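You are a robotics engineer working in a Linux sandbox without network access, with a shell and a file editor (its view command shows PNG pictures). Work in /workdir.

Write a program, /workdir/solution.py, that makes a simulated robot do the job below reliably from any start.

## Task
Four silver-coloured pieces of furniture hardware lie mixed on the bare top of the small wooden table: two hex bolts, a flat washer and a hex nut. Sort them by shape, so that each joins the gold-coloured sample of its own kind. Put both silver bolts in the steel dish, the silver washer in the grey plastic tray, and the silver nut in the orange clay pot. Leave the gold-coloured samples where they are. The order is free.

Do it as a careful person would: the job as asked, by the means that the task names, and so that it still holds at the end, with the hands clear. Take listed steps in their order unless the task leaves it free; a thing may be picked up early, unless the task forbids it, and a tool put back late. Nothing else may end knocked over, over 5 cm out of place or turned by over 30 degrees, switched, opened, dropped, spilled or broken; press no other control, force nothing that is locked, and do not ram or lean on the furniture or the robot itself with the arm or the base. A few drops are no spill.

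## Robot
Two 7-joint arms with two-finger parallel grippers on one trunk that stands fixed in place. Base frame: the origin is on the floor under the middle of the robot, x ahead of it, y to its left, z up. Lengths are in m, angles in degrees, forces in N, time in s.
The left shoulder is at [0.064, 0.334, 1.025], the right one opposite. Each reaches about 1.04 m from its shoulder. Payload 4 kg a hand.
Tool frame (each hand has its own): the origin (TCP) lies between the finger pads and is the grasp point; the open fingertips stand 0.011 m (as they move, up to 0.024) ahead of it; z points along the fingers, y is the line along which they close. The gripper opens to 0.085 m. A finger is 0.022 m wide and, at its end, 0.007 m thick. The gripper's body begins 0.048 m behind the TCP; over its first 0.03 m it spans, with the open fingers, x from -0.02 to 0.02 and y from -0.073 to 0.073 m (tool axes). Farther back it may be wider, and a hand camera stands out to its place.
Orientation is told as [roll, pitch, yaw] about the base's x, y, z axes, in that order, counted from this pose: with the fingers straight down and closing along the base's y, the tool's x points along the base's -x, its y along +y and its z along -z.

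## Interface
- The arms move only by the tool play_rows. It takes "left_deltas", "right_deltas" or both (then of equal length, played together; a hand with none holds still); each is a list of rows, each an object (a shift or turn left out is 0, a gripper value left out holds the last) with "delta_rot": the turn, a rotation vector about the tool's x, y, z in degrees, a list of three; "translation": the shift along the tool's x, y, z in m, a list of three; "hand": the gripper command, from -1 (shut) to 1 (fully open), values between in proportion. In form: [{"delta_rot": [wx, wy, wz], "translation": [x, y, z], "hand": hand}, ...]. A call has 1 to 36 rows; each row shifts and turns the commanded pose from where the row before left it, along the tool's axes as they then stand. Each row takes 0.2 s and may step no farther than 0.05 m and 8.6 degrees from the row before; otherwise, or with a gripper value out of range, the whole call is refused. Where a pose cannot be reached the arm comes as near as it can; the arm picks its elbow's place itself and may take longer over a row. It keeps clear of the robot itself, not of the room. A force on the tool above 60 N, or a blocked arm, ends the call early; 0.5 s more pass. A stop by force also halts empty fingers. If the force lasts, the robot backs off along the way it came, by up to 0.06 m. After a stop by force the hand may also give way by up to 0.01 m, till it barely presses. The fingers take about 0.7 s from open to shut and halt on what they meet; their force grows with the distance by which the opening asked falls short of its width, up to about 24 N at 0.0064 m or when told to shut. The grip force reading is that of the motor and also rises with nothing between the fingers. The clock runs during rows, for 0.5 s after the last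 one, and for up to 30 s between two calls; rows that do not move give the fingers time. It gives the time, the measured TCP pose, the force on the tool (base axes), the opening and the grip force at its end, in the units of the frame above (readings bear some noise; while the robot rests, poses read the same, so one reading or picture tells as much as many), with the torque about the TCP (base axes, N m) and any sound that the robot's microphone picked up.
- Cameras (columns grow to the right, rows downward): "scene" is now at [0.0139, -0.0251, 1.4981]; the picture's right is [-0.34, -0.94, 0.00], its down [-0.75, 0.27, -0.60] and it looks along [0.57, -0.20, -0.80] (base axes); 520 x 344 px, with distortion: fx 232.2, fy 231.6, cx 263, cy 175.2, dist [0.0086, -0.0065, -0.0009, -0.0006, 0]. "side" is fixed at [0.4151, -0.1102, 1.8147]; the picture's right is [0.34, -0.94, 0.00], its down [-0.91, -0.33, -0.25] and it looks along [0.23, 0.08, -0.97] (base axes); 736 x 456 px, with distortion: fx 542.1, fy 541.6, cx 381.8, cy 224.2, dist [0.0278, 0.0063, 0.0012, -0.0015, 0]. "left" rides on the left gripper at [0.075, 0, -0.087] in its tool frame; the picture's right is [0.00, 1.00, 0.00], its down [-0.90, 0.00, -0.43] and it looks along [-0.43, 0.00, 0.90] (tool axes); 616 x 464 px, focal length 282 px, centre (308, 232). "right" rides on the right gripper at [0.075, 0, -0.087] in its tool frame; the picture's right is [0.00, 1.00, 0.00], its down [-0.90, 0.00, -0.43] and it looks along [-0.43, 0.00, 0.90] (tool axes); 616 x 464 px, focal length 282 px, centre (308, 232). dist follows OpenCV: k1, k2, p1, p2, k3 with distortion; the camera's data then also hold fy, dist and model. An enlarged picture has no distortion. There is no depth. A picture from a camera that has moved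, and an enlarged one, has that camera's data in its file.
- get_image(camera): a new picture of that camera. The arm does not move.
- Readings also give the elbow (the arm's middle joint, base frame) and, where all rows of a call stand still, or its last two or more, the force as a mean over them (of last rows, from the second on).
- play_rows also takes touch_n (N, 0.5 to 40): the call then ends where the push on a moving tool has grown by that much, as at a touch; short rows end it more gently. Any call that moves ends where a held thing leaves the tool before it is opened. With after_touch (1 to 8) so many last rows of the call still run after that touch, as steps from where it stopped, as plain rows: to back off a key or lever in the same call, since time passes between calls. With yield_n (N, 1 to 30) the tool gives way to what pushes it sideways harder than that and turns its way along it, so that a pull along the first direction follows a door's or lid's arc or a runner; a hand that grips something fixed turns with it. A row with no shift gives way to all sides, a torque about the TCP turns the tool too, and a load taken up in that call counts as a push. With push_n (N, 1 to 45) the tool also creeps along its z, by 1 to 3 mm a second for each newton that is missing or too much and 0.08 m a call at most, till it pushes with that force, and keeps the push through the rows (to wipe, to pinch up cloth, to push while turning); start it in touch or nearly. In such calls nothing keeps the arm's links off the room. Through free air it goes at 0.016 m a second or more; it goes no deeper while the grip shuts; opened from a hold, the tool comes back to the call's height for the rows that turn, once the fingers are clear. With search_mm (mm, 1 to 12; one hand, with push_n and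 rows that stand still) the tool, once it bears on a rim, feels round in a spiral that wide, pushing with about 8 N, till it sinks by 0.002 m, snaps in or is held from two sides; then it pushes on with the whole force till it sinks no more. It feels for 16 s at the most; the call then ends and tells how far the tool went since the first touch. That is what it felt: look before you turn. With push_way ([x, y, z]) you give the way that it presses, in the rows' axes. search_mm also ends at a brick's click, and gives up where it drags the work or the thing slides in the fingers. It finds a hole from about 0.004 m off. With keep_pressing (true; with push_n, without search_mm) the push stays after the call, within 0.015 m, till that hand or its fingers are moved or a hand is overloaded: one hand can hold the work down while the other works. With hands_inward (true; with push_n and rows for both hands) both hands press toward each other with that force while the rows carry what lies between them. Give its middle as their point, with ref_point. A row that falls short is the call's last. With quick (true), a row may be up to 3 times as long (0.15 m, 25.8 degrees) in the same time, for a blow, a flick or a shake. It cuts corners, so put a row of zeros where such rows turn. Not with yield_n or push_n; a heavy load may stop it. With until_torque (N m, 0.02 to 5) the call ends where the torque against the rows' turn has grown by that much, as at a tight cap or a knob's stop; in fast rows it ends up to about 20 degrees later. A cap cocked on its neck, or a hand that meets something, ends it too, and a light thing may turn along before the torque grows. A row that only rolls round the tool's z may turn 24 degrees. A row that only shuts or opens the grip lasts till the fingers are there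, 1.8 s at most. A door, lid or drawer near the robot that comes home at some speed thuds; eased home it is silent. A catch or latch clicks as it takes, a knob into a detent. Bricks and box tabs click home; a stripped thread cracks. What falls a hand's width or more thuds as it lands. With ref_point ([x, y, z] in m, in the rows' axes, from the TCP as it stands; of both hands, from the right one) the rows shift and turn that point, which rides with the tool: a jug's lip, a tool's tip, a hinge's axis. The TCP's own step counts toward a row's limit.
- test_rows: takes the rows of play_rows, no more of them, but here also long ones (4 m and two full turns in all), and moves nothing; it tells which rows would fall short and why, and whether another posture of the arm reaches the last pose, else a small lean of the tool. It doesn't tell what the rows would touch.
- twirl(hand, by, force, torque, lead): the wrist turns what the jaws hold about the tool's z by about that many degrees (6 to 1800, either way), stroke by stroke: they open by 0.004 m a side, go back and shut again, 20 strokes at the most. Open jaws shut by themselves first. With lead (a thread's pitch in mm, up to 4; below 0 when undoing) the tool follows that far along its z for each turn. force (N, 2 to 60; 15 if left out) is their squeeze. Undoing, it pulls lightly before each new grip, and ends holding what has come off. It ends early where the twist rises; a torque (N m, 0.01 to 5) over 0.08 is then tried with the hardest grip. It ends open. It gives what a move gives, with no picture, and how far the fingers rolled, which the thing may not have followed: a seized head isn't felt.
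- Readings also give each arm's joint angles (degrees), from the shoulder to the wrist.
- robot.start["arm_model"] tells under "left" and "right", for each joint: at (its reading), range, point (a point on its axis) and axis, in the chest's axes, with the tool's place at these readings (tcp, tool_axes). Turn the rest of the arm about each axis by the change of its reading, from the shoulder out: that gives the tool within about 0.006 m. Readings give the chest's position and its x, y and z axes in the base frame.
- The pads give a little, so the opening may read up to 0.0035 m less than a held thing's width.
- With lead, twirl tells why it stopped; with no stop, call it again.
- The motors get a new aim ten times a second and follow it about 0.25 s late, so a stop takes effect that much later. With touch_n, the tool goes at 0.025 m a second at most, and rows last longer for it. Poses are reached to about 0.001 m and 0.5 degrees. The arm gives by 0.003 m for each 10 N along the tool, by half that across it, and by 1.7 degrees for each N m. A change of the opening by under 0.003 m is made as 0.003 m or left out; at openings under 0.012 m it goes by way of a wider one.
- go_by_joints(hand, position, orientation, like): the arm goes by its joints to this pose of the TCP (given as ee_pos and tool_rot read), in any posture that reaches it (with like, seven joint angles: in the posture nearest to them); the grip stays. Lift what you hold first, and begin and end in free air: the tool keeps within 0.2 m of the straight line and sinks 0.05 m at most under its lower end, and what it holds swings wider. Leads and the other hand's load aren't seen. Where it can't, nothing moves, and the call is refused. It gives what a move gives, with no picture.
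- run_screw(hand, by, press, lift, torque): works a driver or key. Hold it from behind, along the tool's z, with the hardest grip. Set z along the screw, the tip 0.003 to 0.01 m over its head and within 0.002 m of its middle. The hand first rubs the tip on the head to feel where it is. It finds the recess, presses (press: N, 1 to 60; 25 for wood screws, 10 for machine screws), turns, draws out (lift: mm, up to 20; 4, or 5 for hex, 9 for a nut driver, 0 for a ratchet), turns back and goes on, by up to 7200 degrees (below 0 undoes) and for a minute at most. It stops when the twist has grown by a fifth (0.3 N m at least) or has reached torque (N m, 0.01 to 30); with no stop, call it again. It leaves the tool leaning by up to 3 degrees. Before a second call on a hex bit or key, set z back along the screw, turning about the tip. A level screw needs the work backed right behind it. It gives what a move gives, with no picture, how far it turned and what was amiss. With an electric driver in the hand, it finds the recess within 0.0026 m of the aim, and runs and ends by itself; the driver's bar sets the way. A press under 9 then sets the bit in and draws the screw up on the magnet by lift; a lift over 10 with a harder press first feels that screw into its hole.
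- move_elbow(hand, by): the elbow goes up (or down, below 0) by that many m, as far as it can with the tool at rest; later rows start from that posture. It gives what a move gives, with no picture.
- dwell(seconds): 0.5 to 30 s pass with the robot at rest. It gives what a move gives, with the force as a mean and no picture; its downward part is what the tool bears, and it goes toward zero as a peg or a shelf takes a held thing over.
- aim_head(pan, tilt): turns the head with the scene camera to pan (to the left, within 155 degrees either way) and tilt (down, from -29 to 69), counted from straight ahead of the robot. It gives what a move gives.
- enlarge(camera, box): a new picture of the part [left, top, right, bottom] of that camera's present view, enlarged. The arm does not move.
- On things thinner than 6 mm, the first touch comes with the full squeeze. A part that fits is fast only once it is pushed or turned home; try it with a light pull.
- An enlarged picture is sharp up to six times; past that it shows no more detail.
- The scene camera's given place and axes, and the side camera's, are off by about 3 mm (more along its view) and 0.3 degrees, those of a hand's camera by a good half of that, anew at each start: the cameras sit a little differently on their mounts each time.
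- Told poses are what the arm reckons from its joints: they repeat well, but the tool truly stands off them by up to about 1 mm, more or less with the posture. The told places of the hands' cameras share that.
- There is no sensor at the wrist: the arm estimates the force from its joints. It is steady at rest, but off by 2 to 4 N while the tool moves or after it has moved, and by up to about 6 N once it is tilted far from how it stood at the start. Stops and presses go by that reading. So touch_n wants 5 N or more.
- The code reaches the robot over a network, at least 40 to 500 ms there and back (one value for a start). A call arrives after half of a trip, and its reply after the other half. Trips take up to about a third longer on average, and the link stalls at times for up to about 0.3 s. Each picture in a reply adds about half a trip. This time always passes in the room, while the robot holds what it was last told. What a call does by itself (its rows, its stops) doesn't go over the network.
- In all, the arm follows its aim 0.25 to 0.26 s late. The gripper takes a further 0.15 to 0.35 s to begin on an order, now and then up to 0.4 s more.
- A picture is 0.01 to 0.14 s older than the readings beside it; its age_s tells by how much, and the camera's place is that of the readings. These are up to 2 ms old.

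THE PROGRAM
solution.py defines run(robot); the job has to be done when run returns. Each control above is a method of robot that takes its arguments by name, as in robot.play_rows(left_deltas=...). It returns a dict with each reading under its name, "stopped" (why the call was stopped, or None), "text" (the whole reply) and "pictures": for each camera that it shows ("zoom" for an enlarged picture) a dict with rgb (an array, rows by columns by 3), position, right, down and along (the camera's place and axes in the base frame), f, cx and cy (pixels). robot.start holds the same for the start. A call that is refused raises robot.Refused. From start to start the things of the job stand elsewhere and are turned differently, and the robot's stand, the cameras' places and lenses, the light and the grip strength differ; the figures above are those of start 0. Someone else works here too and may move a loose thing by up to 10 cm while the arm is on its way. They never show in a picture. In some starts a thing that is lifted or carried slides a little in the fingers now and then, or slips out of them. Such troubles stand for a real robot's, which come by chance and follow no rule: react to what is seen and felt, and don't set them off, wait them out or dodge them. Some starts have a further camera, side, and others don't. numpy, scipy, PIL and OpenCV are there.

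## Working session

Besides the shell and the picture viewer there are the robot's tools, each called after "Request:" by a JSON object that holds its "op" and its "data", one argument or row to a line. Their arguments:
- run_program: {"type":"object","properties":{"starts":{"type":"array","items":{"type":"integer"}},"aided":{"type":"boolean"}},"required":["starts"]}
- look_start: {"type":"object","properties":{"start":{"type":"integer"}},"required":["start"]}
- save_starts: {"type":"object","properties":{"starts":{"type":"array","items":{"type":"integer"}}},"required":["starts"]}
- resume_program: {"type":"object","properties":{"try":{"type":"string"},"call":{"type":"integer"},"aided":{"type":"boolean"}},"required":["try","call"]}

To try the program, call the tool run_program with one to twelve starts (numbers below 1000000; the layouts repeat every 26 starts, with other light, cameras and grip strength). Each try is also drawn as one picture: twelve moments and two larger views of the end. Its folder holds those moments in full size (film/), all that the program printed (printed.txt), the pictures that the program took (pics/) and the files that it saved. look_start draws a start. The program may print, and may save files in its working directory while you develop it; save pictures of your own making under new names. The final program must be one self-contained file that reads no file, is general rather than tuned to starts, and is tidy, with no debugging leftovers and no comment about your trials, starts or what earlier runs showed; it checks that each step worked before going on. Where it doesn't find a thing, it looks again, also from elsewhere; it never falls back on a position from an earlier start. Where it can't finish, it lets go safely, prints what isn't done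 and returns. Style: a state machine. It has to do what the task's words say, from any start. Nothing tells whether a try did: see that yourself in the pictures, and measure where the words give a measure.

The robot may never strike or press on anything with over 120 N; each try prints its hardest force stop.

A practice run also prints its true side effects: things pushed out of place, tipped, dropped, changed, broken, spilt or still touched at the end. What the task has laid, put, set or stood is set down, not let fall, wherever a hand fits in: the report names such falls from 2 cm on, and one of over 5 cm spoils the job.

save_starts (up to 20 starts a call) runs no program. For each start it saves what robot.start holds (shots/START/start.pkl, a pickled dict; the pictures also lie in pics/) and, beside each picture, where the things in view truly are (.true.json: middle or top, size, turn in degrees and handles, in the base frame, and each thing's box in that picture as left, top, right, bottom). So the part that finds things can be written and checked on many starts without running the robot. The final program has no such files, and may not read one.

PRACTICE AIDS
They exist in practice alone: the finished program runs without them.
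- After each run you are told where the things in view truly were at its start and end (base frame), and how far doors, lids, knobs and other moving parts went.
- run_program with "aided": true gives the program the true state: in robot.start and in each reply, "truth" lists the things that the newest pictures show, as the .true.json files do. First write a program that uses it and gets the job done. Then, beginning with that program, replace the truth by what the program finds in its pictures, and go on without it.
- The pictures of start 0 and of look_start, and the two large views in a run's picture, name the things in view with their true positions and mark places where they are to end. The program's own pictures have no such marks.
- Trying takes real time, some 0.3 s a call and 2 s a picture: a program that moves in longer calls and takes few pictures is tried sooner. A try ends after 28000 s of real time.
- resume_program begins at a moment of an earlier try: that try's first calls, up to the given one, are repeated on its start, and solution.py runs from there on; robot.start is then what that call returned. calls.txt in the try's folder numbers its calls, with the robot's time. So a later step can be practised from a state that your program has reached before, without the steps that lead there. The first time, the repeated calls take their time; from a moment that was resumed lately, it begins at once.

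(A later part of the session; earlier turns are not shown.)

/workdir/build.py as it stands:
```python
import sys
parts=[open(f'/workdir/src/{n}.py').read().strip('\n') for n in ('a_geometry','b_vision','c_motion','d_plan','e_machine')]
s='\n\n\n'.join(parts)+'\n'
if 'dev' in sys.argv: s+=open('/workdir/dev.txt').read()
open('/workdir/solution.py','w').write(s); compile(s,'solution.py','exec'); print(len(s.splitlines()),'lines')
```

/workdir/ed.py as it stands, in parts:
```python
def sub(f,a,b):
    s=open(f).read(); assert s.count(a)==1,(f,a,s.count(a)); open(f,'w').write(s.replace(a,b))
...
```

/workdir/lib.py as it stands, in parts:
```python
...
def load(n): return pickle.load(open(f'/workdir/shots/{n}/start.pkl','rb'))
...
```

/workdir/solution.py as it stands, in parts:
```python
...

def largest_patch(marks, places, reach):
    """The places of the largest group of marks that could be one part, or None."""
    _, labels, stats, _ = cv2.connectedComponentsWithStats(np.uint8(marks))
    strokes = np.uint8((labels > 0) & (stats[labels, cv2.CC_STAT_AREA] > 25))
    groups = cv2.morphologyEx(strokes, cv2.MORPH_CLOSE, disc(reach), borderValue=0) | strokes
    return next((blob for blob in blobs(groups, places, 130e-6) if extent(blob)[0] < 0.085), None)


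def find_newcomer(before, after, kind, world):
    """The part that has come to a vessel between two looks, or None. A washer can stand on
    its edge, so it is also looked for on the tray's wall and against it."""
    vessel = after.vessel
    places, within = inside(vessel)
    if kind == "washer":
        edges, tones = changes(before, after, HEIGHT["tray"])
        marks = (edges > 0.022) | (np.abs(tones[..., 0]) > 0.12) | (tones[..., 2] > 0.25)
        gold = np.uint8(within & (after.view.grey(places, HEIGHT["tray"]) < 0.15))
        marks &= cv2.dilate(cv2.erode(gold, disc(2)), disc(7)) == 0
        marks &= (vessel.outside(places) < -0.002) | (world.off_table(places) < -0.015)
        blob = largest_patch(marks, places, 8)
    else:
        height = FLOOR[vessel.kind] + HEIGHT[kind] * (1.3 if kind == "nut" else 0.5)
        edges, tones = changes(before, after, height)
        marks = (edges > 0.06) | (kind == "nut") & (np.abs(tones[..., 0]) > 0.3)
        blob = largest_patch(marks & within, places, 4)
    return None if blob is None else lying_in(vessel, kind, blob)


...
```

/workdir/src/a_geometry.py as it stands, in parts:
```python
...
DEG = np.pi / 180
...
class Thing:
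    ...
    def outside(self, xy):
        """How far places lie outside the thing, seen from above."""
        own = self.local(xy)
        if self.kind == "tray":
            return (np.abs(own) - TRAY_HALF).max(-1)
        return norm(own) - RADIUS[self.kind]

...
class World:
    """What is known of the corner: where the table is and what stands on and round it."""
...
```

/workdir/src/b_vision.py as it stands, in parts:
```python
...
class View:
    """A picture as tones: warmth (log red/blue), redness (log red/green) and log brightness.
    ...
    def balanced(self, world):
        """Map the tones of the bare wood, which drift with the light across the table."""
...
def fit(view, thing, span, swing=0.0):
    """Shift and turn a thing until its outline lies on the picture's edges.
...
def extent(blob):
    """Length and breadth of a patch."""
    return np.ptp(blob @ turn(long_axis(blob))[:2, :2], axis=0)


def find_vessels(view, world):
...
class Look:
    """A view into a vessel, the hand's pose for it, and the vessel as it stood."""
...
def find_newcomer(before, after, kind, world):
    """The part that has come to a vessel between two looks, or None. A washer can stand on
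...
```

View /workdir/v/a.png

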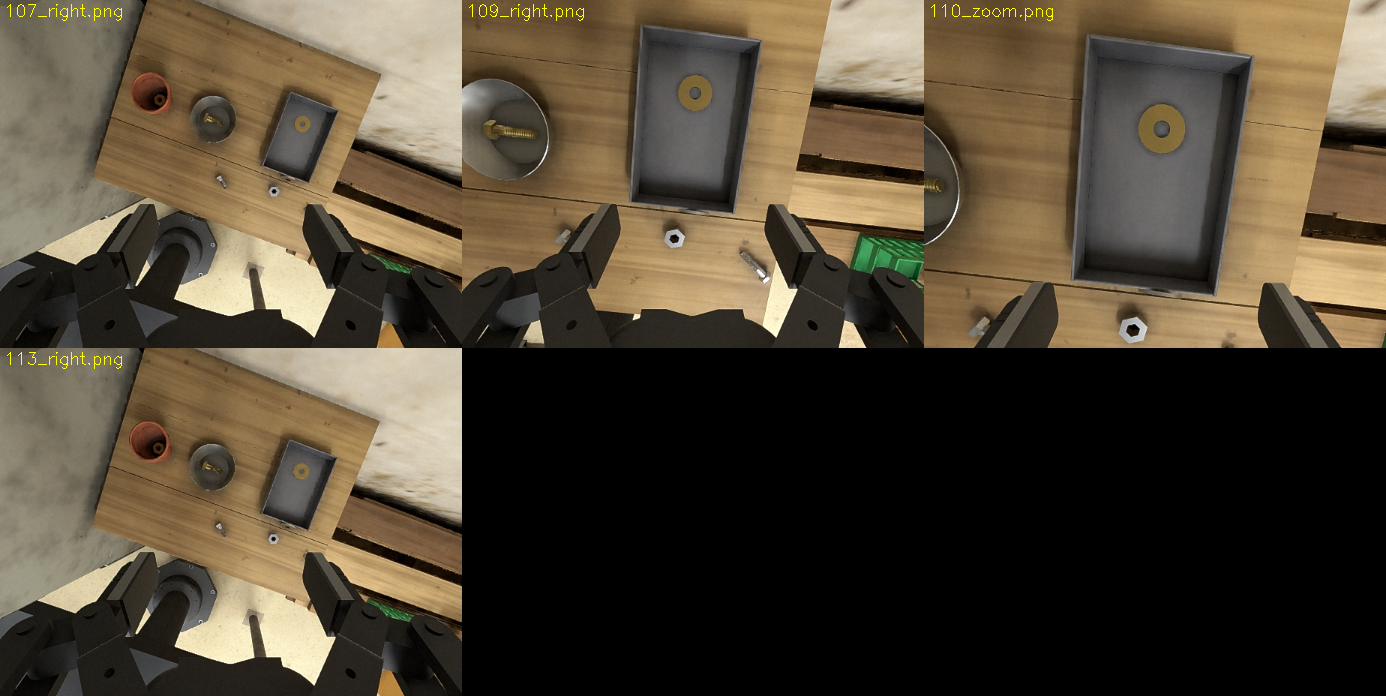

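```bash
cd /workdir && cat tw.py; cat runs/024_start26/pics/110_zoom.json | head -40; cat ed.py; cat lib.py | head -30
```

```text
import sys,glob,os
from show import log,pic
from lib import grid
exec(open('src/a_geometry.py').read()); exec(open('src/b_vision.py').read())
def mk(e):
    v=View(pic(e),e['hidden'])
    global w
    if 'tray' in e:
        w=World({'21':np.array([.5,.17]),'64':np.array([.55,.22])}.get(r[3:],np.array([.75,-.08]))); w.vessels={'tray':Thing('tray',*e['tray'])}; return Look(None,v.balanced(w),w.vessels['tray'])
    w=World(e['table']); w.vessels={d['kind']:Thing(**d) for d in e['vessels']}; v.balanced(w)
    return Look(None,v,fit(v,w.vessels[VESSEL_FOR[KIND]],.012,4*DEG*(KIND=='washer')))
B=[]; _b=blobs
def blobs(m,p,a,u=None):
    r=_b(m,p,a,u); B[:]=[m,_b(m,p,40e-6)]; return r
ims=[]; KIND=[k for k in ('bolt','nut','washer') if k in sys.argv+['washer']][0]
def case(name,a,b,c=None):
    n=find_newcomer(a,b,KIND,w); t=b.vessel
    print(name,'true',(None if c is None else (round(t.outside(c[:2])*1e3),round((c[2]-.8)*1e3))),'found',n and round(t.outside(n.xy)*1e3), '' if c is None or not n else 'err %.0f'%(norm(n.xy-c[:2])*1e3),[(len(x),round(t.outside(x.mean(0))*1e3),round(extent(x)[0]*1e3)) for x in B[1][:4]])
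    im=np.uint8(np.clip(np.exp(np.nan_to_num(b.view.sample(inside(t)[0],.034)[...,2])),0,255)); im=cv2.merge([im,im,np.maximum(im,B[0]*200)]); cv2.putText(im,name,(2,12),0,.4,(0,255,255)); ims.append(im)
if 'exp' in sys.argv:
  for r in ('21s64','21s26','21s21','21s22','22s21','22s26','22s22','22s64'):
    L=log(r); a=mk(L[0])
    for i,e in enumerate(L[1:],1): case(f'{r}:{i}',a,mk(e),e['c'])
else:
  for d in sorted(glob.glob('runs/01[357]_*')+glob.glob('runs/020_*')+glob.glob('runs/02[3-9]_*')):
    r=os.path.basename(d).lstrip('0').replace('_start','s')
    if not os.path.exists(d+'/trace.txt'): continue
    L=log(r); ks=[i for i,e in enumerate(L) if e['state'] in('study','confirm') and e['part']['kind']==KIND and i and L[i-1]['state']==e['state'] and norm(L[i-1]['pose']-e['pose'])<1e-9]
    for j,k in zip(ks,ks[1:]): case(f'{r}:{k}',mk(L[j if KIND=='bolt' else ks[0]]),mk(L[k]))
cv2.imwrite('v/a.png',grid(ims,10))
{"position": [0.7688, -0.2421, 1.0673], "right": [0.1174, -0.9931, 0.0013], "down": [-0.977, -0.1152, 0.1792], "along": [-0.1778, -0.0223, -0.9838], "f": 390.9, "cx": 312.8, "cy": 321.2, "age_s": 0.143}
def sub(f,a,b):
    s=open(f).read(); assert s.count(a)==1,(f,a,s.count(a)); open(f,'w').write(s.replace(a,b))
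def cut(f,a,b,new):
    s=open(f).read(); i=s.index(a); j=s.index(b,i) if b else len(s); open(f,'w').write(s[:i]+new+s[j:])
G,V,M,P,S=['src/%s.py'%n for n in ('a_geometry','b_vision','c_motion','d_plan','e_machine')]
import pickle,json,glob,cv2,numpy as np
def load(n): return pickle.load(open(f'/workdir/shots/{n}/start.pkl','rb'))
def truth(n):
    T={}
    for f in glob.glob(f'/workdir/shots/{n}/pics/*.true.json'):
        for t in json.load(open(f))['things']: T[(t['name'],tuple(t['centre']))]=t
    return list(T.values())
def proj(p,X):
    d=np.asarray(X,float)-np.array(p['position'])
    z=d@np.array(p['along']); x=d@np.array(p['right'])/z; y=d@np.array(p['down'])/z
    if p.get('dist') is not None:
        k1,k2,p1,p2,k3=p['dist']; r=x*x+y*y; s=1+k1*r+k2*r*r+k3*r**3
        x,y=x*s+2*p1*x*y+p2*(r+2*x*x),y*s+p1*(r+2*y*y)+2*p2*x*y
    return np.stack([p['f']*x+p['cx'],p.get('fy',p['f'])*y+p['cy']],-1)
def ray(p,uv):
    K=np.array([[p['f'],0,p['cx']],[0,p.get('fy',p['f']),p['cy']],[0,0,1]])
    q=cv2.undistortPoints(np.array(uv,float).reshape(-1,1,2),K,np.array(p.get('dist',np.zeros(5)),float))[0,0]
    d=q[0]*np.array(p['right'])+q[1]*np.array(p['down'])+np.array(p['along']); return d/np.linalg.norm(d)
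def tri(obs):
    A=np.zeros((3,3));b=np.zeros(3)
    for p,uv in obs:
        d=ray(p,uv);M=np.eye(3)-np.outer(d,d);A+=M;b+=M@np.array(p['position'])
    X=np.linalg.solve(A,b); return X,[np.round(proj(p,X)-uv,1) for p,uv in obs]
def ortho(p,x0,x1,y0,y1,res,z=0.8):
    xs=np.arange(x1,x0,-res);ys=np.arange(y1,y0,-res)
    X=np.stack([*np.meshgrid(xs,ys,indexing='ij'),np.full((len(xs),len(ys)),z)],-1)
    uv=proj(p,X).astype(np.float32)
    return cv2.remap(p['rgb'],uv[...,0],uv[...,1],cv2.INTER_LINEAR)
def grid(ims,cols):
    ims=list(ims)
```

```bash
cd /workdir && cat > t26.py <<'E'
import json
exec(open('src/a_geometry.py').read()); exec(open('src/b_vision.py').read())
def P(n):
    d=json.load(open(f'runs/024_start26/pics/{n}.json')); d['rgb']=cv2.imread(f'runs/024_start26/pics/{n}.png')[...,::-1]; return d
w=World(np.array([.75,-.08]))
v=View(P('107_right')).balanced(w)
w.vessels={x.kind:x for x in find_vessels(v,w)}; print(w.vessels)
def mk(n):
    v=View(P(n)).balanced(w); return Look(None,v,fit(v,w.vessels['tray'],.012,4*DEG))
B=[]; _b=blobs
def blobs(m,p,a,u=None):
    r=_b(m,p,a,u); B[:]=[m,_b(m,p,10e-6)]; return r
a,b=mk('012_zoom'),mk('110_zoom')
print(find_newcomer(a,b,'washer',w)); t=b.vessel
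print([(len(x),round(t.outside(x.mean(0))*1e3),(extent(x)*1e3).round()) for x in B[1][:6]])
E
OMP_NUM_THREADS=1 python3 t26.py; OMP_NUM_THREADS=1 python3 tw.py exp | cut -c1-170; OMP_NUM_THREADS=1 python3 tw.py | cut -c1-150
```

```text
{'pot': Thing(kind='pot', xy=array([0.74901188, 0.11065836]), yaw=np.float64(0.0), length=0.051, base=0.0, contents=[]), 'dish': Thing(kind='dish', xy=array([ 0.74892989, -0.02970524]), yaw=np.float64(0.0), length=0.051, base=0.0, contents=[]), 'tray': Thing(kind='tray', xy=array([ 0.77819728, -0.24065567]), yaw=np.float64(3.141604053808863), length=0.051, base=0.0, contents=[])}
None
[(101, 2, array([28.,  5.]))]
21s64:1 true (46, 1) found None  [(51, 14, 13)]
21s64:2 true (7, 18) found 4 err 4 [(245, 4, 37)]
21s64:3 true (8, 18) found 4 err 5 [(246, 4, 40)]
21s64:4 true None found 8  [(613, 8, 43), (48, 8, 10)]
21s26:1 true (8, 19) found 4 err 8 [(235, 4, 42)]
21s26:2 true None found 10  [(401, 10, 39)]
21s21:1 true None found 10  [(399, 10, 40)]
21s22:1 true (643, -799) found None  []
22s21:1 true (41, 1) found 10 err 31 [(342, 10, 38)]
22s21:2 true (-51, 4) found -52 err 6 [(1355, -52, 43)]
22s21:3 true (9, 19) found 5 err 10 [(345, 5, 55)]
22s21:4 true (33, 1) found 9 err 24 [(475, 9, 42)]
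22s21:5 true (-32, 4) found -33 err 2 [(1445, -33, 48)]
22s21:6 true (-8, 22) found -12 err 6 [(811, -12, 47)]
22s21:7 true (-33, 4) found -39 err 6 [(1303, -39, 43)]
22s26:1 true None found 10  [(355, 10, 37)]
22s22:1 true (-54, 4) found -57 err 5 [(1295, -57, 41)]
22s22:2 true (-5, 22) found -12 err 8 [(373, -12, 27), (199, -11, 19)]
22s22:3 true (-5, 22) found -10 err 8 [(611, -10, 48)]
22s22:4 true (-4, 22) found -13 err 10 [(708, -13, 49)]
22s22:5 true (-4, 22) found -12 err 11 [(787, -12, 48), (233, 5, 62), (101, -48, 31), (57, -16, 32)]
22s64:1 true (31, 1) found 10 err 23 [(454, 10, 41)]
22s64:2 true (-31, 4) found -36 err 7 [(1398, -36, 42)]
22s64:3 true (41, 1) found 10 err 31 [(374, 10, 39), (58, 9, 12)]
22s64:4 true (-41, 4) found -48 err 7 [(1370, -48, 43), (60, 9, 13)]
22s64:5 true (35, 1) found 11 err 24 [(344, 11, 40), (64, 8, 12)]
22s64:6 true (-38, 4) found -40 err 8 [(1385, -40, 44), (42, 8, 11)]
13s13:41 true None found -59  [(1325, -59, 42)]
13s14:18 true None found -59  [(1318, -59, 42)]
13s19:41 true None found None  [(22219, -58, 220)]
13s20:31 true None found -61  [(1293, -61, 42)]
13s24:39 true None found -62  [(1349, -62, 44)]
13s3:41 true None found -60  [(1272, -60, 41)]
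15s10:27 true None found -59  [(1316, -59, 41)]
15s11:33 true None found -60  [(1300, -60, 41)]
15s12:26 true None found -62  [(1308, -62, 41)]
15s2:20 true None found -60  [(1364, -60, 43)]
15s5:21 true None found -62  [(1437, -62, 45)]
15s6:18 true None found -61  [(1340, -61, 42)]
15s8:34 true None found -58  [(1289, -58, 40)]
17s15:41 true None found -61  [(1305, -61, 41)]
17s17:9 true None found -58  [(1308, -58, 41)]
17s18:34 true None found -62  [(1316, -62, 42)]
17s21:9 true None found -60  [(1262, -60, 41), (272, -27, 36), (158, -20, 80)]
17s22:36 true None found -60  [(1299, -60, 42)]
17s29:37 true None found -62  [(1273, -62, 41)]
17s39:37 true None found -60  [(1325, -60, 41)]
17s9:23 true None found -61  [(1291, -61, 41)]
20s23:19 true None found -59  [(1362, -59, 42)]
20s25:31 true None found -60  [(1318, -60, 41)]
20s26:36 true None found -62  [(1314, -62, 42)]
20s27:18 true None found -60  [(1292, -60, 41)]
20s28:18 true None found -61  [(1343, -61, 43)]
20s33:45 true None found -16  [(1128, -16, 44)]
20s37:32 true None found -62  [(1308, -62, 42)]
20s42:20 true None found -61  [(1280, -61, 42)]
20s45:27 true None found -61  [(1299, -61, 41)]
20s55:37 true None found -60  [(1337, -60, 42)]
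20s64:22 true None found -62  [(1344, -62, 42)]
20s71:54 true None found 4  [(203, 4, 36), (140, 12, 36)]
```

```bash
cd /workdir && cp -r src src_bak4 && python3 - <<'E'
from ed import *
sub(V,'def largest_patch(marks, places, reach):','def largest_patch(marks, places, reach, least_area):')
sub(V,'    return next((blob for blob in blobs(groups, places, 130e-6) if extent(blob)[0] < 0.085), None)','    found = blobs(groups, places, least_area)\n    return next((blob for blob in found if extent(blob)[0] < 0.085), None)')
sub(V,'largest_patch(marks, places, 8)','largest_patch(marks, places, 8, 70e-6)')
sub(V,'largest_patch(marks & within, places, 4)','largest_patch(marks & within, places, 4, 130e-6)')
E
OMP_NUM_THREADS=1 python3 t26.py | tail -2; python3 build.py; awk 'length>100' solution.py; python3 -m pyflakes solution.py 2>&1 | head; python3 - <<'E'
import ast,re
s=open('/workdir/solution.py').read(); t=ast.parse(s)
names=set()
for n in ast.walk(t):
    if isinstance(n,(ast.FunctionDef,ast.ClassDef)): names.add(n.name)
    if isinstance(n,ast.Name) and isinstance(n.ctx,ast.Store): names.add(n.id)
    if isinstance(n,ast.Attribute) and isinstance(n.ctx,ast.Store): names.add(n.attr)
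print([n for n in names if len(re.findall(r'\b'+n+r'\b',s))<2])
E
grep -n -i -E 'open\(|pickle|truth|trial|debug|TODO' solution.py; cat src/c_motion.py
```

```text
Thing(kind='washer', xy=array([ 0.68175827, -0.25499705]), yaw=0.0, length=0.051, base=0.003, contents=[])
[(101, 2, array([28.,  5.]))]
1756 lines
python3.13: No module named pyflakes
[]
428:        trials = error + combinations(*[np.linspace(-span, span, count)] * 3)
429:        pixels = view.project(carried(pose, points - trials[:, None, None]))
430:        sides = [read_off(view.tones, (pixels + side).reshape(len(trials), -1, 2))
432:        error = trials[np.argmax(np.sqrt(norm(sides[0] - sides[1])).mean(1))]
506:        trials = []
512:            trials.append((scores[best], replace(turned, xy=thing.xy + shifts[best]), edges[best]))
513:        _, thing, edges = max(trials, key=lambda trial: trial[0])
# ----------------------------------------------------------------------------------------
# Moving
# ----------------------------------------------------------------------------------------

def between(poses, step=0.02, angle=7 * DEG):
    """A chain of poses cut into rows; the first pose is left out."""
    rows = []
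    for a, b in zip(poses, poses[1:]):
        count = max(norm(b[:3] - a[:3]) / step,
                    (norm(b[3:5] - a[3:5]) + abs(b[5] - a[5])) / angle, 1)
        rows.extend(np.linspace(a, b, int(np.ceil(count)) + 1)[1:])
    return np.array(rows)


class Arm:
    """One arm: its kinematics, its newest readings and the pose it was last told."""
    WRIST_REACH = 0.729
    HAND_LENGTH = 0.3095 + TIP
    MAX_TWIST = 150 * DEG
    LINK_RADIUS = 0.05
    ROOM_GAP = 0.010

    def __init__(self, robot, side):
        self.robot, self.side = robot, side
        model = robot.start["arm_model"][side]
        origin = np.array(robot.start["chest position"])
        chest = np.array(robot.start["chest axes"])
        self.zero = np.radians(model["at"])
        self.limits = np.radians(model["range"])
        self.pivots = np.array(model["point"]) @ chest + origin
        self.axes = np.array(model["axis"]) @ chest
        self.axes /= norm(self.axes)[:, None]
        self.zero_tool = Rotation.from_matrix((model["tool_axes"] @ chest).T).as_matrix()
        self.zero_tip = model["tcp"] @ chest + origin + TIP * self.zero_tool[:, 2]
        self.shoulder = np.append(self.pivots[0, :2], self.pivots[1, 2])
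        self.note(robot.start)
        self.pose = self.measured

    def note(self, reply):
        axes = Rotation.from_euler("xyz", reply[f"{self.side}_tool_rot"], degrees=True)
        axes = axes.as_matrix() @ FINGERS_DOWN
        self.measured = self.pose_from(reply[f"{self.side}_ee_pos"] + TIP * axes[:, 2], axes)
        self.joints = np.radians(reply[f"{self.side}_joint angles"])
        self.opening = reply[f"{self.side}_opening"]

    def heading(self, places):
        return bearing(places[..., :2] - self.shoulder[:2])

    def outward(self, poses):
        """The tilt that points the fingers away from the shoulder."""
        heading = self.heading(poses)
        return np.stack([np.sin(heading), -np.cos(heading)], -1)

    def twist(self, poses):
        """Spin away from the middle of the wrist's range, where the camera is outermost."""
        return poses[..., 5] - self.heading(poses) + np.pi

    def pose_from(self, places, axes):
        hinge = np.cross(-UP, axes[..., 2])
        sine = np.maximum(norm(hinge), 1e-9)
        tilt = hinge * (np.arctan2(sine, -axes[..., 2, 2]) / sine)[..., None]
        level = Rotation.from_rotvec(-tilt).as_matrix() @ axes @ FINGERS_DOWN
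        middle = self.heading(places) - np.pi
        tilt[..., 2] = middle + wrap(bearing(level[..., 0]) - middle)
        return np.concatenate([places, tilt], -1)

    def overreach(self, poses):
        wrist = poses[..., :3] - self.HAND_LENGTH * attitude(poses)[..., 2]
        return norm(wrist - self.shoulder) - self.WRIST_REACH

    def within_reach(self, poses):
        """The same places, with the fingers tilted outward as far as the reach needs."""
        poses = np.array(poses, float)
        for _ in range(8):
            lack = np.clip(self.overreach(poses) / self.HAND_LENGTH, 0, 0.25)
            poses[..., 3:5] += self.outward(poses) * lack[..., None]
        return poses

    def leaned_clear(self, poses, world, shape):
        """The same places, with the hand leaning toward the shoulder as far as it must to
        reach them and to keep off the fixtures."""
        poses = self.within_reach(poses)
        shape = thinned(shape)
        tight = np.arange(len(poses))
        for _ in range(20):
            tight = tight[world.gap(carried(poses[tight], shape)).min(-1) < self.ROOM_GAP]
            if not len(tight):
                break
            poses[tight, 3:5] += 1.5 * DEG * self.outward(poses[tight])
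        return poses

    def forward(self, joints):
        """Tip, tool axes, and each joint's pivot and axis."""
        rotation, shift, pivots, axes = np.eye(3), np.zeros(3), [], []
        steps = Rotation.from_rotvec(self.axes * (joints - self.zero)[:, None]).as_matrix()
        for pivot, axis, step in zip(self.pivots, self.axes, steps):
            pivots.append(rotation @ pivot + shift)
            axes.append(rotation @ axis)
            shift = shift + rotation @ (pivot - step @ pivot)
            rotation = rotation @ step
        return (rotation @ self.zero_tip + shift, rotation @ self.zero_tool,
                np.array(pivots), np.array(axes))

    def inverse(self, joints, pose):
        """The posture that reaches a near pose with the least joint motion, or None."""
        wanted = attitude(pose)
        for _ in range(12):
            tip, tool, pivots, axes = self.forward(joints)
            error = np.append(pose[:3] - tip, Rotation.from_matrix(wanted @ tool.T).as_rotvec())
            if np.abs(error).max() < 3e-4:
                return joints
            jacobian = np.hstack([np.cross(axes, tip - pivots), axes])
            joints = joints + jacobian @ np.linalg.solve(
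                jacobian.T @ jacobian + 1e-4 * np.eye(6), error)
        return None

    def links(self, joints):
        """Points along the middle of the arm, from the shoulder to the hand's barrel."""
        tip, tool, pivots, _ = self.forward(joints)
        chain = [pivots[1], pivots[3], pivots[5], tip - 0.2 * tool[:, 2]]
        return np.vstack([np.linspace(a, b, count, endpoint=False)
                          for a, b, count in zip(chain, chain[1:], (10, 8, 4))])

    def can_follow(self, poses, world, shape):
        """Whether hand and arm stay clear of the room and of the joints' limits, and end
        with enough play in the joints to get away again."""
        gaps = world.gap(carried(np.vstack([self.pose, poses]), thinned(shape))).min(-1)
        if gaps.min() < min(self.ROOM_GAP - 0.003, gaps[0] - 0.002):
            return False
        joints, links = self.joints, [self.links(self.joints)]
        for pose in poses:
            before, joints = joints, self.inverse(joints, pose)
            if joints is None or np.abs(joints - before).max() > 25 * DEG:
                return False
            if self.joint_play(joints) < 2 * DEG:
                return False
            links.append(self.links(joints))
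        gaps = world.gap(np.array(links)).min(-1) - self.LINK_RADIUS
        return (gaps.min() >= min(self.ROOM_GAP, gaps[0] - 0.002)
                and self.joint_play(joints) > 10 * DEG)

    def joint_play(self, joints):
        return np.minimum(joints - self.limits[:, 0], self.limits[:, 1] - joints).min()

    def play(self, poses, opening=None, **options):
        """Go through poses, a row each. Gives why the robot stopped early, or None."""
        for first in range(0, len(poses), 36):
            stopped = self.play_call(poses[first:first + 36], opening, options)
            if stopped:
                return stopped
        return None

    def lag(self):
        return norm(self.measured[:3] - self.pose[:3])

    def settle(self, tolerance=0.0014):
        """Come to rest in free air, and give how far from its aim the hand then is.
        A stop can shift the robot's own aim unseen, so the measured pose has the last word."""
        for limit in (tolerance, 0.003, 0.005):
            if self.lag() > limit:
                self.play([self.pose])
        lag = self.lag()
        if lag > tolerance:
            self.pose = self.measured
        return lag

    def play_call(self, poses, opening, options):
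        chain = np.vstack([self.pose, poses])
        axes = attitude(chain)
        tcp = chain[:, :3] - TIP * axes[:, :, 2]
        hand = {} if opening is None else {"hand": 2 * float(opening) / FULL_OPENING - 1}
        rows = [{"translation": (shift @ a).tolist(),
                 "delta_rot": Rotation.from_matrix(a.T @ b).as_rotvec(degrees=True).tolist(),
                 **hand}
                for shift, a, b in zip(np.diff(tcp, axis=0), axes, axes[1:])]
        reply = self.robot.play_rows(**{f"{self.side}_deltas": rows}, **options)
        self.note(reply)
        stopped, reached = reply["stopped"], self.nearest(chain)
        self.measured[5] = reached[5] + wrap(self.measured[5] - reached[5])
        if not stopped:
            self.pose = chain[-1]
        else:
            self.pose = reached if "row's line" in stopped else self.measured
        return stopped

    def nearest(self, chain):
        """The pose along a chain that is most like the measured one."""
        fine = np.vstack([chain[0], between(chain, 0.0003, DEG)])
        return fine[np.argmin(norm(wrap(fine - self.measured) * [1, 1, 1, 0.02, 0.02, 0.02]))]

    def set_opening(self, opening):
        if abs(self.opening - opening) > 0.002:
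            self.play([self.pose], opening)

    def lift_elbow(self):
        """Undo the sideways drift of the elbow that long runs of rows leave behind."""
        if abs(self.joints[2]) > 25 * DEG:
            self.note(self.robot.move_elbow(hand=self.side, by=0.2))

    def facing(self, heading, rest):
        """A posture: the first joint turned to a heading, the others as given in degrees."""
        return np.append(heading * np.sign(self.axes[0, 2]), np.radians(rest))

    def spheres(self):
        """The room that the arm takes up now, as rounded boxes."""
        hand = carried(self.pose, np.outer((-0.05, -0.11, -0.17), UP))
        return ([(point, point, self.LINK_RADIUS) for point in self.links(self.joints)]
                + [(point, point, 0.09) for point in hand])

    def swing_gap(self, postures, world):
        """Least distance from the room while the joints turn evenly through postures."""
        gaps, chain = [], [self.joints, *postures]
        for posture in np.vstack(np.linspace(chain[:-1], chain[1:], 16)[1:]):
            tip, tool, _, _ = self.forward(posture)
            gaps.append(world.gap(hand_points(self.opening) @ tool.T + tip).min())
            gaps.append(world.gap(self.links(posture)).min() - self.LINK_RADIUS)
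        return min(gaps)

    def swing(self, joints):
        tip, tool, _, _ = self.forward(joints)
        angles = Rotation.from_matrix(tool @ FINGERS_DOWN).as_euler("xyz", degrees=True)
        reply = self.robot.go_by_joints(
            hand=self.side, position=(tip - TIP * tool[:, 2]).tolist(),
            orientation=angles.tolist(), like=np.degrees(joints).tolist())
        self.note(reply)
        self.pose = self.measured
        if reply["stopped"] or np.abs(self.joints - joints).max() > 45 * DEG:
            raise Setback(f"the {self.side} arm did not reach its posture")
        self.pose = self.pose_from(tip, tool)


def routes(world, start, goal, avoid):
    """Chains of poses from start to goal, the shortest and least exposed first."""
    spots = list(world.table + lattice((-0.2, -0.25), (0.2, 0.25), 0.05).reshape(-1, 2))
    fronts = [np.array([world.table[0] - 0.2, np.clip(end[1], *world.table[1] + [-0.27, 0.15])])
              for end in (start, goal)]
    found = []
    for vias in [[], fronts, *([spot] for spot in spots)]:
        places = np.array([start[:2], *vias, goal[:2]])
        way = np.cumsum([0, *(norm(np.diff(places, axis=0)) + 1e-4)])
        chain = start + np.outer(way / way[-1], goal - start)
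        chain[:, :2] = places
        track = np.stack([np.interp(np.linspace(0, way[-1], 40), way, c) for c in places.T], 1)
        exposed = [vessel.outside(track) < 0.025 for vessel in avoid]
        if avoid:
            exposed.append(world.off_table(track) > -0.04)
        cost = way[-1] * (1 + 5 * np.sum(exposed) / len(track)) + 0.02 * len(vias)
        found.append((cost, chain))
        if len(vias) == 1:
            turn_at_via = [np.append(chain[1, :3], end[3:]) for end in (start, goal)]
            found.append((cost + 0.05, np.array([start, *turn_at_via, goal])))
    return [chain for _, chain in sorted(found, key=lambda pair: pair[0])]


def plan_travel(arm, world, goal, shape, clearance, avoid=(), tries=40):
    """Rows that go up, over the things and to a goal (or just over it), or None."""
    relief = world.relief()
    for chain in routes(world, arm.pose, goal, avoid)[:tries]:
        poses = np.vstack([arm.pose, between(chain)])
        needed = poses[:, 2] + clearance + relief.rise(
            carried(arm.leaned_clear(poses, world, shape), shape), 0.014)
        rows = np.arange(len(poses))
        ramped = (needed - 0.015 * np.abs(rows - rows[:, None])).max(1)
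        poses[:, 2] = np.maximum(poses[:, 2], ramped)
        climb = between([arm.pose, poses[0]], 0.015)
        poses = arm.leaned_clear(np.vstack([climb, poses]), world, shape)
        poses = between(np.vstack([arm.pose, poses]), 0.035, 8.4 * DEG)
        if arm.can_follow(poses, world, shape):
            return poses
    return None


def plan_visit(arm, world, goal, shape, hover, avoid=(), onward=()):
    """Rows to a place over a goal from which the hand can go straight down to it, and on
    through further poses, or None."""
    above = arm.leaned_clear([raised(goal, hover)], world, shape)[0]
    rows = plan_travel(arm, world, above, shape, 0.010, avoid)
    if rows is None:
        return None
    down = arm.leaned_clear(between([rows[-1], goal, *onward]), world, shape)
    return rows if arm.can_follow(np.vstack([rows, down]), world, shape) else None


def viewpoints(arm, world, target, distance, part=None):
    """Poses that show a point in the free part of the hand camera's view. The steepest come
    first, and those from which no vessel hides the part."""
    sight = np.array([-np.sin(13 * DEG), 0, np.cos(13 * DEG)])
    heading = arm.heading(target)
    grid = combinations(np.arange(-90, 91, 30), np.arange(-30, 31, 10), np.arange(-10, 61, 5))
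    axes = tool_axes(grid * DEG + [heading - np.pi, 0, 0])
    rays = axes @ sight
    poses = arm.pose_from(target - distance * rays - axes @ CAMERA_PLACE, axes)
    wrist = np.array([[0, 0, -0.25], [0, 0, -arm.HAND_LENGTH]])
    fit = ((arm.overreach(poses) < 0) & (poses[:, 2] > TOP + 0.05)
           & (world.gap(carried(poses, wrist)).min(-1) > arm.LINK_RADIUS + 0.03))
    poses, rays = poses[fit], rays[fit]
    cost = np.arccos(-rays[:, 2].clip(-1, 1)) + 0.15 * np.abs(arm.twist(poses))
    if part and min(vessel.outside(part.xy) for vessel in world.vessels.values()) < 0.1:
        eyes, index = np.unique(np.round((target - distance * rays) / 0.025) * 0.025,
                                axis=0, return_inverse=True)
        cost -= 2 * np.array([share_in_sight(eye, world, part) for eye in eyes])[index.ravel()]
    shape = hand_points(FULL_OPENING)
    return (pose for pose in poses[np.argsort(cost)]
            if world.gap(carried(pose, shape)).min() > 0.03)
```

```bash
cd /workdir && sed -i 's/\btrials\b/guesses/g; s/\btrial\b/guess/g' src/b_vision.py && python3 build.py && awk 'length>100 {print FILENAME": "FNR}' solution.py; grep -n 'guess' solution.py; OMP_NUM_THREADS=1 python3 t26.py | tail -2; md5sum solution.py; tail -5 solution.py
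```

```text
1756 lines
428:        guesses = error + combinations(*[np.linspace(-span, span, count)] * 3)
429:        pixels = view.project(carried(pose, points - guesses[:, None, None]))
430:        sides = [read_off(view.tones, (pixels + side).reshape(len(guesses), -1, 2))
432:        error = guesses[np.argmax(np.sqrt(norm(sides[0] - sides[1])).mean(1))]
506:        guesses = []
512:            guesses.append((scores[best], replace(turned, xy=thing.xy + shifts[best]), edges[best]))
513:        _, thing, edges = max(guesses, key=lambda guess: guess[0])
571:            guess = Thing(kind, blob.mean(0), long_axis(blob) if kind == "tray" else 0.0)
572:            vessel = fit(view, guess, 0.03, 12 * DEG if kind == "tray" else 0.0)
604:        guess = Thing("washer", blob.mean(0))
605:        return fit(view, guess, 0.008) or guess
606:    guess = Thing("nut", blob.mean(0))
607:    return fit(view, guess, 0.004, 30 * DEG) or guess
Thing(kind='washer', xy=array([ 0.68175827, -0.25499705]), yaw=0.0, length=0.051, base=0.003, contents=[])
[(101, 2, array([28.,  5.]))]
e78861ec18d72bcdef98c2ef8a0f15fd  solution.py
    return min(near, key=lambda other: norm(other.xy - thing.xy), default=None)


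def run(robot):
    Sorter(robot).run()
```

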